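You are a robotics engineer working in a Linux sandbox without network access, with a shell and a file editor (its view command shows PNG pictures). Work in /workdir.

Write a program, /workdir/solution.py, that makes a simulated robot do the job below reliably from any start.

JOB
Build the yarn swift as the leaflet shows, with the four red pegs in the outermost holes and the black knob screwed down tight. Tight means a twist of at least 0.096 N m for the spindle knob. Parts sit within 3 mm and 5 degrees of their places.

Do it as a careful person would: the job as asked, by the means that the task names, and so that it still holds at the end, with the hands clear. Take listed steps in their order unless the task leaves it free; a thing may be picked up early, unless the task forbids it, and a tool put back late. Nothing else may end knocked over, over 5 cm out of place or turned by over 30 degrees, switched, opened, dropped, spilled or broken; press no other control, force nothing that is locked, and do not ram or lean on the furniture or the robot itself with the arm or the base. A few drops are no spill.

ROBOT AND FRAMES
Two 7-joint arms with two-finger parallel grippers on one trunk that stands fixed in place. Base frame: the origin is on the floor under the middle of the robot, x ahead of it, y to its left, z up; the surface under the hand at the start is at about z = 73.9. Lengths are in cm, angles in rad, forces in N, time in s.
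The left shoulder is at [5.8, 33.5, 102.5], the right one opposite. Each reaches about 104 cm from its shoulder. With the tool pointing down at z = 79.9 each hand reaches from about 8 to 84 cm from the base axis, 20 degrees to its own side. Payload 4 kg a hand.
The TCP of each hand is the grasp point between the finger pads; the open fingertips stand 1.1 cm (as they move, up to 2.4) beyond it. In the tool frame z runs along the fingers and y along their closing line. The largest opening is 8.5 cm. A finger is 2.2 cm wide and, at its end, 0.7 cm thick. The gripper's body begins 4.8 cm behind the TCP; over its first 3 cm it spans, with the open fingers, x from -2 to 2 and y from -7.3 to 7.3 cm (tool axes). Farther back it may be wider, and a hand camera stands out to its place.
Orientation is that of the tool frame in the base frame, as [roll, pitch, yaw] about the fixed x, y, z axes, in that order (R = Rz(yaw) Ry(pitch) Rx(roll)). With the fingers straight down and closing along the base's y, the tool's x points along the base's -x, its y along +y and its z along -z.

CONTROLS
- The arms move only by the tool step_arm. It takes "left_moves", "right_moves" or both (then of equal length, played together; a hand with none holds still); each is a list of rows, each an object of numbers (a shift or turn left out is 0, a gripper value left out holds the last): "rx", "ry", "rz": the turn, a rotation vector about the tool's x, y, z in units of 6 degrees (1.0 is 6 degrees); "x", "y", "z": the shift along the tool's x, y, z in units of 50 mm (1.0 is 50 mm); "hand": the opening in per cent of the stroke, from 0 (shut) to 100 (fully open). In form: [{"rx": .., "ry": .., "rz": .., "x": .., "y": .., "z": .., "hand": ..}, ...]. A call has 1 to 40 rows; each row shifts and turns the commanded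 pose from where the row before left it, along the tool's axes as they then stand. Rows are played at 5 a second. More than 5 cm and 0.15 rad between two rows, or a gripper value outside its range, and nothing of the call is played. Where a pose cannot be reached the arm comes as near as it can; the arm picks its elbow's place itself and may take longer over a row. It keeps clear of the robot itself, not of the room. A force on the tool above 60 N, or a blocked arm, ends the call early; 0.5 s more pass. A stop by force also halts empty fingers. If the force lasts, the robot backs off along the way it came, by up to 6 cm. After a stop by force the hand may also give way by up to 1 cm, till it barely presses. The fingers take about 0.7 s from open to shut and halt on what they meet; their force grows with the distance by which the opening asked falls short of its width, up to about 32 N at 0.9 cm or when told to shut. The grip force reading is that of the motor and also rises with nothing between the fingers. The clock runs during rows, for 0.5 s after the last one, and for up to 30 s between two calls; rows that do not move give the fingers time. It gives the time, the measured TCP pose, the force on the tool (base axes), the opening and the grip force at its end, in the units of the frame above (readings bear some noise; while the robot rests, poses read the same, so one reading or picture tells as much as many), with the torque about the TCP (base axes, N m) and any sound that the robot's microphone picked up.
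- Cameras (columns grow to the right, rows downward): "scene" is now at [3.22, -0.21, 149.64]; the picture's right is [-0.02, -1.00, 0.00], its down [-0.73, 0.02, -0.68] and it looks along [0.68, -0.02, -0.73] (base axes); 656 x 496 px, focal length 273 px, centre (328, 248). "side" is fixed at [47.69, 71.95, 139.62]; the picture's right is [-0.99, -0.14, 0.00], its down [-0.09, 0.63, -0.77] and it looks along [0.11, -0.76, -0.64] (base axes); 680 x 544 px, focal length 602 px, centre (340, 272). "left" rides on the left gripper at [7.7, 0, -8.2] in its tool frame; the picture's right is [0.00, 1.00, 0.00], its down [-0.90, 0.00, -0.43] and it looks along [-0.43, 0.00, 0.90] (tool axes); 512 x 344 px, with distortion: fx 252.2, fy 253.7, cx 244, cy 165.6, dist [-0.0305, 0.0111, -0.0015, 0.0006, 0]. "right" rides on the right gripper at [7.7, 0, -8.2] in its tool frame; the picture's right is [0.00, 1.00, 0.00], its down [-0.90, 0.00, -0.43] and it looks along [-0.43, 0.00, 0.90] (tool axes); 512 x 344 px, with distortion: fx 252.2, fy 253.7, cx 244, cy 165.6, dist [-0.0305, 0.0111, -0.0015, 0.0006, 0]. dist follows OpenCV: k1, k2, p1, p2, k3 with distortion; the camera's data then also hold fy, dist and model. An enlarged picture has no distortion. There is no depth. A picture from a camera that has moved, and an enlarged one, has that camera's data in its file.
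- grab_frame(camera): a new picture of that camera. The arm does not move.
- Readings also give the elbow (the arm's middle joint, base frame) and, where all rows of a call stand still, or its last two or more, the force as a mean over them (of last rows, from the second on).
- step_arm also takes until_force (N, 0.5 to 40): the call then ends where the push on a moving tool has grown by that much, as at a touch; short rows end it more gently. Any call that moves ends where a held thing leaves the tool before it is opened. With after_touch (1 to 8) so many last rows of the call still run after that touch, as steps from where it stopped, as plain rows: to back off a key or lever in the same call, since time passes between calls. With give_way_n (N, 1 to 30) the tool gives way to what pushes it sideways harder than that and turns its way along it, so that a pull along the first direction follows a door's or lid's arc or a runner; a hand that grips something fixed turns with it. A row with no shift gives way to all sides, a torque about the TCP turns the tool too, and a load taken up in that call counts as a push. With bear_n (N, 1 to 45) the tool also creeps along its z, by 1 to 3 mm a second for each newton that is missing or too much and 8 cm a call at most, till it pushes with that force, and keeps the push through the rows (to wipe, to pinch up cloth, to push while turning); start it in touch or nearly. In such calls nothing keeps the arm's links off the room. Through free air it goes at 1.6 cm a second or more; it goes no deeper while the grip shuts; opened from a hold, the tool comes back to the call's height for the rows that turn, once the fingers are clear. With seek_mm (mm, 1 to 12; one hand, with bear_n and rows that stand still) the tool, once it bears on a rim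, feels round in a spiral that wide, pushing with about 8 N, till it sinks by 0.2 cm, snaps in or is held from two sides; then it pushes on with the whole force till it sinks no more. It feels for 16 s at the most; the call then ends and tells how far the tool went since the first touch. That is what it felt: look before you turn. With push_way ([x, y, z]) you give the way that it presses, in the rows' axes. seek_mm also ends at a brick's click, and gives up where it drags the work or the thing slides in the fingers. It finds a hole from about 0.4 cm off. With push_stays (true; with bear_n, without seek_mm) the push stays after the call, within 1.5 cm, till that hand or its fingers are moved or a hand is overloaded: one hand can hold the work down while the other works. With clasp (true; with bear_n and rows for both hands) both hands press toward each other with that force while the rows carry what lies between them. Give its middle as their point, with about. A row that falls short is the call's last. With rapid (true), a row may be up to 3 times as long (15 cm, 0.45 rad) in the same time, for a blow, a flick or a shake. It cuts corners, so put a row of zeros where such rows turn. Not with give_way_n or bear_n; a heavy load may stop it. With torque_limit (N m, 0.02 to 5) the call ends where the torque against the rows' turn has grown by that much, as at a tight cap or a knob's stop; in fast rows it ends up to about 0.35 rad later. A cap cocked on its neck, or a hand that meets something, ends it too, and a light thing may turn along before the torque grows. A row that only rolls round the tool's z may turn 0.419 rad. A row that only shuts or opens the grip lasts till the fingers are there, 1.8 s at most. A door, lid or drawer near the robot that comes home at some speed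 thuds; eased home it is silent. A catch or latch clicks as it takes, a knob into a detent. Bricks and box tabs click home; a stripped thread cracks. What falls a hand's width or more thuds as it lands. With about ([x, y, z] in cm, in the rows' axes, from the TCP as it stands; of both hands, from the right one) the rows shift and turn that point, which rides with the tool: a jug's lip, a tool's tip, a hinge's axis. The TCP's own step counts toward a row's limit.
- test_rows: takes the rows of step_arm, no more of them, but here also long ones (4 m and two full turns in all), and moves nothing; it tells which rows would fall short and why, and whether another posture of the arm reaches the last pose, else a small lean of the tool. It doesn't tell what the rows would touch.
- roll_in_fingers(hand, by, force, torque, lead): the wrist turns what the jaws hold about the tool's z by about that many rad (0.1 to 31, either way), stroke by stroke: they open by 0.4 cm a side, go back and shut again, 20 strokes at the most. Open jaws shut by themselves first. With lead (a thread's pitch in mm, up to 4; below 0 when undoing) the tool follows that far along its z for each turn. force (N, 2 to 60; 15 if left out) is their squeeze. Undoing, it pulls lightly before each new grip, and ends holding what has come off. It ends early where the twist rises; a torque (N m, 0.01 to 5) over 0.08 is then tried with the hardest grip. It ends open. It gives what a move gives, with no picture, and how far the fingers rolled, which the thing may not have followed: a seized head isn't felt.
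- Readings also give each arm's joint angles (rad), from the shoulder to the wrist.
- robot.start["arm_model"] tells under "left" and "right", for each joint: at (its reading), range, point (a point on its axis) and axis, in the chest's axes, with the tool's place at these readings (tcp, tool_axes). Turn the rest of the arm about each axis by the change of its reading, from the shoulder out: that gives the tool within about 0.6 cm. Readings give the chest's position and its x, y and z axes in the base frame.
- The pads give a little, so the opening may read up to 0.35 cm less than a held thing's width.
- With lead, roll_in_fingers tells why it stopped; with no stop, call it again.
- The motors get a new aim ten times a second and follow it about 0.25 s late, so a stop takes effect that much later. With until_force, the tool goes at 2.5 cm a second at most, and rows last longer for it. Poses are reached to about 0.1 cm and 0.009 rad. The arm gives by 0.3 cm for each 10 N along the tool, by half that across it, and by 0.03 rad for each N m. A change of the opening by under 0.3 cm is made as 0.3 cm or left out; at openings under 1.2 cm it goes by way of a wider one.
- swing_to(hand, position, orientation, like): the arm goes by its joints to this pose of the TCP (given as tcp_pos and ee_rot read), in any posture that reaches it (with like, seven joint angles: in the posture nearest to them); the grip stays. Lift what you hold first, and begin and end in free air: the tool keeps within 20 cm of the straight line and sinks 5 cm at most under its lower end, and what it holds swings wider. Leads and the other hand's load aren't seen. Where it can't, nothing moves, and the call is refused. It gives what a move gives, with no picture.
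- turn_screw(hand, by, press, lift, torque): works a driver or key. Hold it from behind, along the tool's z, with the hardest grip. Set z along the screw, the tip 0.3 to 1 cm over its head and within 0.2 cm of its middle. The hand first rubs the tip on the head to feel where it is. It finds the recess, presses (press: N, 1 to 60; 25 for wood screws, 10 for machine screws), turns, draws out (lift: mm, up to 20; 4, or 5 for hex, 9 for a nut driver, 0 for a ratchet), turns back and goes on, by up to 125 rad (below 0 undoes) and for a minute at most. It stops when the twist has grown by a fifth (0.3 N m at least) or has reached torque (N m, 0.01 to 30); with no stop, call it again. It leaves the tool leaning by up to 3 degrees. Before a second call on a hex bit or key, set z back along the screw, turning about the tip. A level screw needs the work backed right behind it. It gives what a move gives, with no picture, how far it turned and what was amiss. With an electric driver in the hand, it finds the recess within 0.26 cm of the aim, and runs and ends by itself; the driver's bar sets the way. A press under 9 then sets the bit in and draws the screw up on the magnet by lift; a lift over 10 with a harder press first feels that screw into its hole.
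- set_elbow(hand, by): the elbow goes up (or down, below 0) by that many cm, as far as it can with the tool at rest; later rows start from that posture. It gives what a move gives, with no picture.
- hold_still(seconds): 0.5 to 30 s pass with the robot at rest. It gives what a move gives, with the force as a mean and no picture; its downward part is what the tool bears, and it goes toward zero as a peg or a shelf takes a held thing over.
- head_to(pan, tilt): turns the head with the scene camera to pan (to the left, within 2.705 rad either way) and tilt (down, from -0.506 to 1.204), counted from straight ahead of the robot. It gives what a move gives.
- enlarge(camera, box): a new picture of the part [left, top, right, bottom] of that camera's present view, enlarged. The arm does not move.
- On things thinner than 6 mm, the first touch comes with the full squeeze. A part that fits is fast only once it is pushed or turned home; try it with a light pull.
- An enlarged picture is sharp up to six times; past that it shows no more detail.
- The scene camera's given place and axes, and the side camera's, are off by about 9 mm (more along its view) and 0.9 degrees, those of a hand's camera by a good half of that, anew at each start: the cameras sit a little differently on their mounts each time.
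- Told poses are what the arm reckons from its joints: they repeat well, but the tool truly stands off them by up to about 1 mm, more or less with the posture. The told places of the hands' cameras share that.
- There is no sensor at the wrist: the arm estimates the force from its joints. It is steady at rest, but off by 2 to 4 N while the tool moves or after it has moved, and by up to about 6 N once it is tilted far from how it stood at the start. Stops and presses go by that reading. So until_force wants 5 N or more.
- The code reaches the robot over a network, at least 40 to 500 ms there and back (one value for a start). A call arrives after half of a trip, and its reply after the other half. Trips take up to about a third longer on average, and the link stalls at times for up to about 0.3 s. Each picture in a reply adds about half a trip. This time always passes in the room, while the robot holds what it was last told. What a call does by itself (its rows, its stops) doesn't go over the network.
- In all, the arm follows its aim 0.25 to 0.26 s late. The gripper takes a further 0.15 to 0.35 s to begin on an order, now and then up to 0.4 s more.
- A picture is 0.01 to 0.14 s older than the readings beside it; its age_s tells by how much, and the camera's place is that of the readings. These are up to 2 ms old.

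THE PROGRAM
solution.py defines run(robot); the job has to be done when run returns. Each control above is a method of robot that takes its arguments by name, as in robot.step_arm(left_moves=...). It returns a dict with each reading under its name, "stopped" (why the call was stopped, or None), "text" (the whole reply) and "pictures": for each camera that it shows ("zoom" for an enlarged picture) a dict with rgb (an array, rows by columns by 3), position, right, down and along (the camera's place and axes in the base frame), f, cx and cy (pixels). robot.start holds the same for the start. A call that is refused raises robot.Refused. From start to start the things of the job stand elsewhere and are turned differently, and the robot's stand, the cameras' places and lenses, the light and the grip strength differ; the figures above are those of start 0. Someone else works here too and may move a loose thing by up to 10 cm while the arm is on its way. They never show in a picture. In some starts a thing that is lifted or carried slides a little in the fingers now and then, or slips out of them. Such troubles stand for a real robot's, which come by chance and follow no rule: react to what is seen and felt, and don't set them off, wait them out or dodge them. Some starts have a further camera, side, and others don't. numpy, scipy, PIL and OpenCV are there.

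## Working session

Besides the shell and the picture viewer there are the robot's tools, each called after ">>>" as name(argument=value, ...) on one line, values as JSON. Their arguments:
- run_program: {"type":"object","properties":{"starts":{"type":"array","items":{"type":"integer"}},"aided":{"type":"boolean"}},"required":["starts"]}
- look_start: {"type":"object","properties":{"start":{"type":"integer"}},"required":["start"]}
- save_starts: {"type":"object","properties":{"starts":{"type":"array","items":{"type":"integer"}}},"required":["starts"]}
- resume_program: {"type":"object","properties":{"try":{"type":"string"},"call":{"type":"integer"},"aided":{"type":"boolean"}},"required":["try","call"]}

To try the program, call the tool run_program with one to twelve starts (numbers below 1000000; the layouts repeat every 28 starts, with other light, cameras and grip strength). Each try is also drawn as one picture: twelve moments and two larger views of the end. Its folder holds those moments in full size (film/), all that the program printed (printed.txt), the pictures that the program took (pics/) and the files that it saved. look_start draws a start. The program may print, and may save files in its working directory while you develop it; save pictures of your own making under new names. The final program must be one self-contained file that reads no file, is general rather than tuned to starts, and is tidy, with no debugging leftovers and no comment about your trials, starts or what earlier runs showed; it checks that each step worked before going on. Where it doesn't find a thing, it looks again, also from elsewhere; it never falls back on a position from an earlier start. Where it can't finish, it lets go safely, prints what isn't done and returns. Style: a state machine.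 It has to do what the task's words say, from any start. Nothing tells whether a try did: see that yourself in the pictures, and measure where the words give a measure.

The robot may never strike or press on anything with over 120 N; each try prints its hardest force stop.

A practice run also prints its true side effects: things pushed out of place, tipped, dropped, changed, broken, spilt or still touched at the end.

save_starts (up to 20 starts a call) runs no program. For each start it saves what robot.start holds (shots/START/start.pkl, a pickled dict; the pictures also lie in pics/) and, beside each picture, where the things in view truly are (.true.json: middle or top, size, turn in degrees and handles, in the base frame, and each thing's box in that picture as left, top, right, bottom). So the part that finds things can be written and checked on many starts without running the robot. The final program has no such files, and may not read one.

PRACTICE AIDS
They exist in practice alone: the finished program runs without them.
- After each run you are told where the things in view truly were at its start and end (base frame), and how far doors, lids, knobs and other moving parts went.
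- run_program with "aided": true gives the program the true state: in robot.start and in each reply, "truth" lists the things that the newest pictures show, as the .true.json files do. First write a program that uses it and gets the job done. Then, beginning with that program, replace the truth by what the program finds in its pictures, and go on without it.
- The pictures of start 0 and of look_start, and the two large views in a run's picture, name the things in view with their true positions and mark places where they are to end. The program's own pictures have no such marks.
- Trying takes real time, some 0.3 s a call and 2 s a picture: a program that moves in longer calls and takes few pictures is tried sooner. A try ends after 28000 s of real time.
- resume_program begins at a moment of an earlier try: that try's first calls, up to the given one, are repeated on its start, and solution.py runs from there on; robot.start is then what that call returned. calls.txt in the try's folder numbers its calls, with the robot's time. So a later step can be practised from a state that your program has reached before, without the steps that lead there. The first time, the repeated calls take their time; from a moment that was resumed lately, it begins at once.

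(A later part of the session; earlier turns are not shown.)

View /workdir/dev/end055.png

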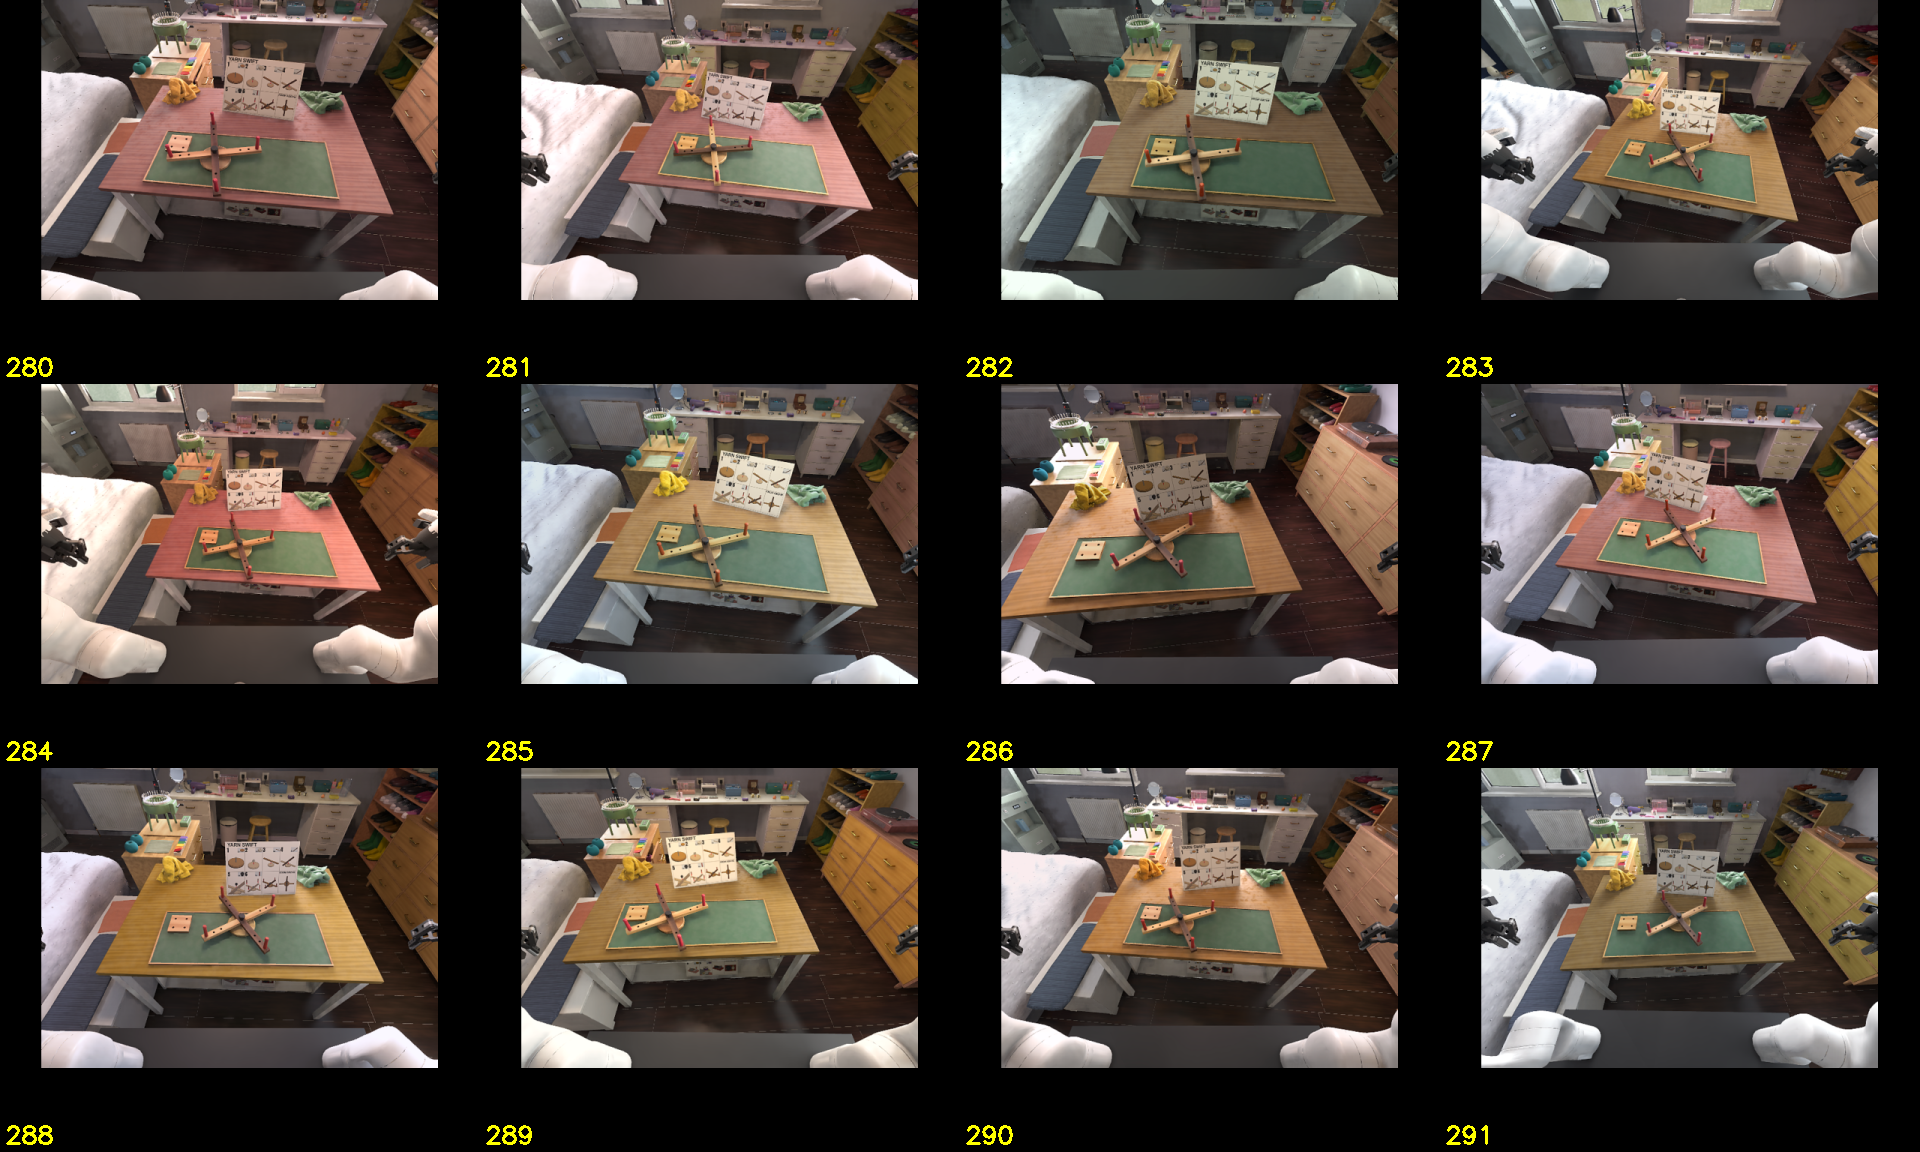

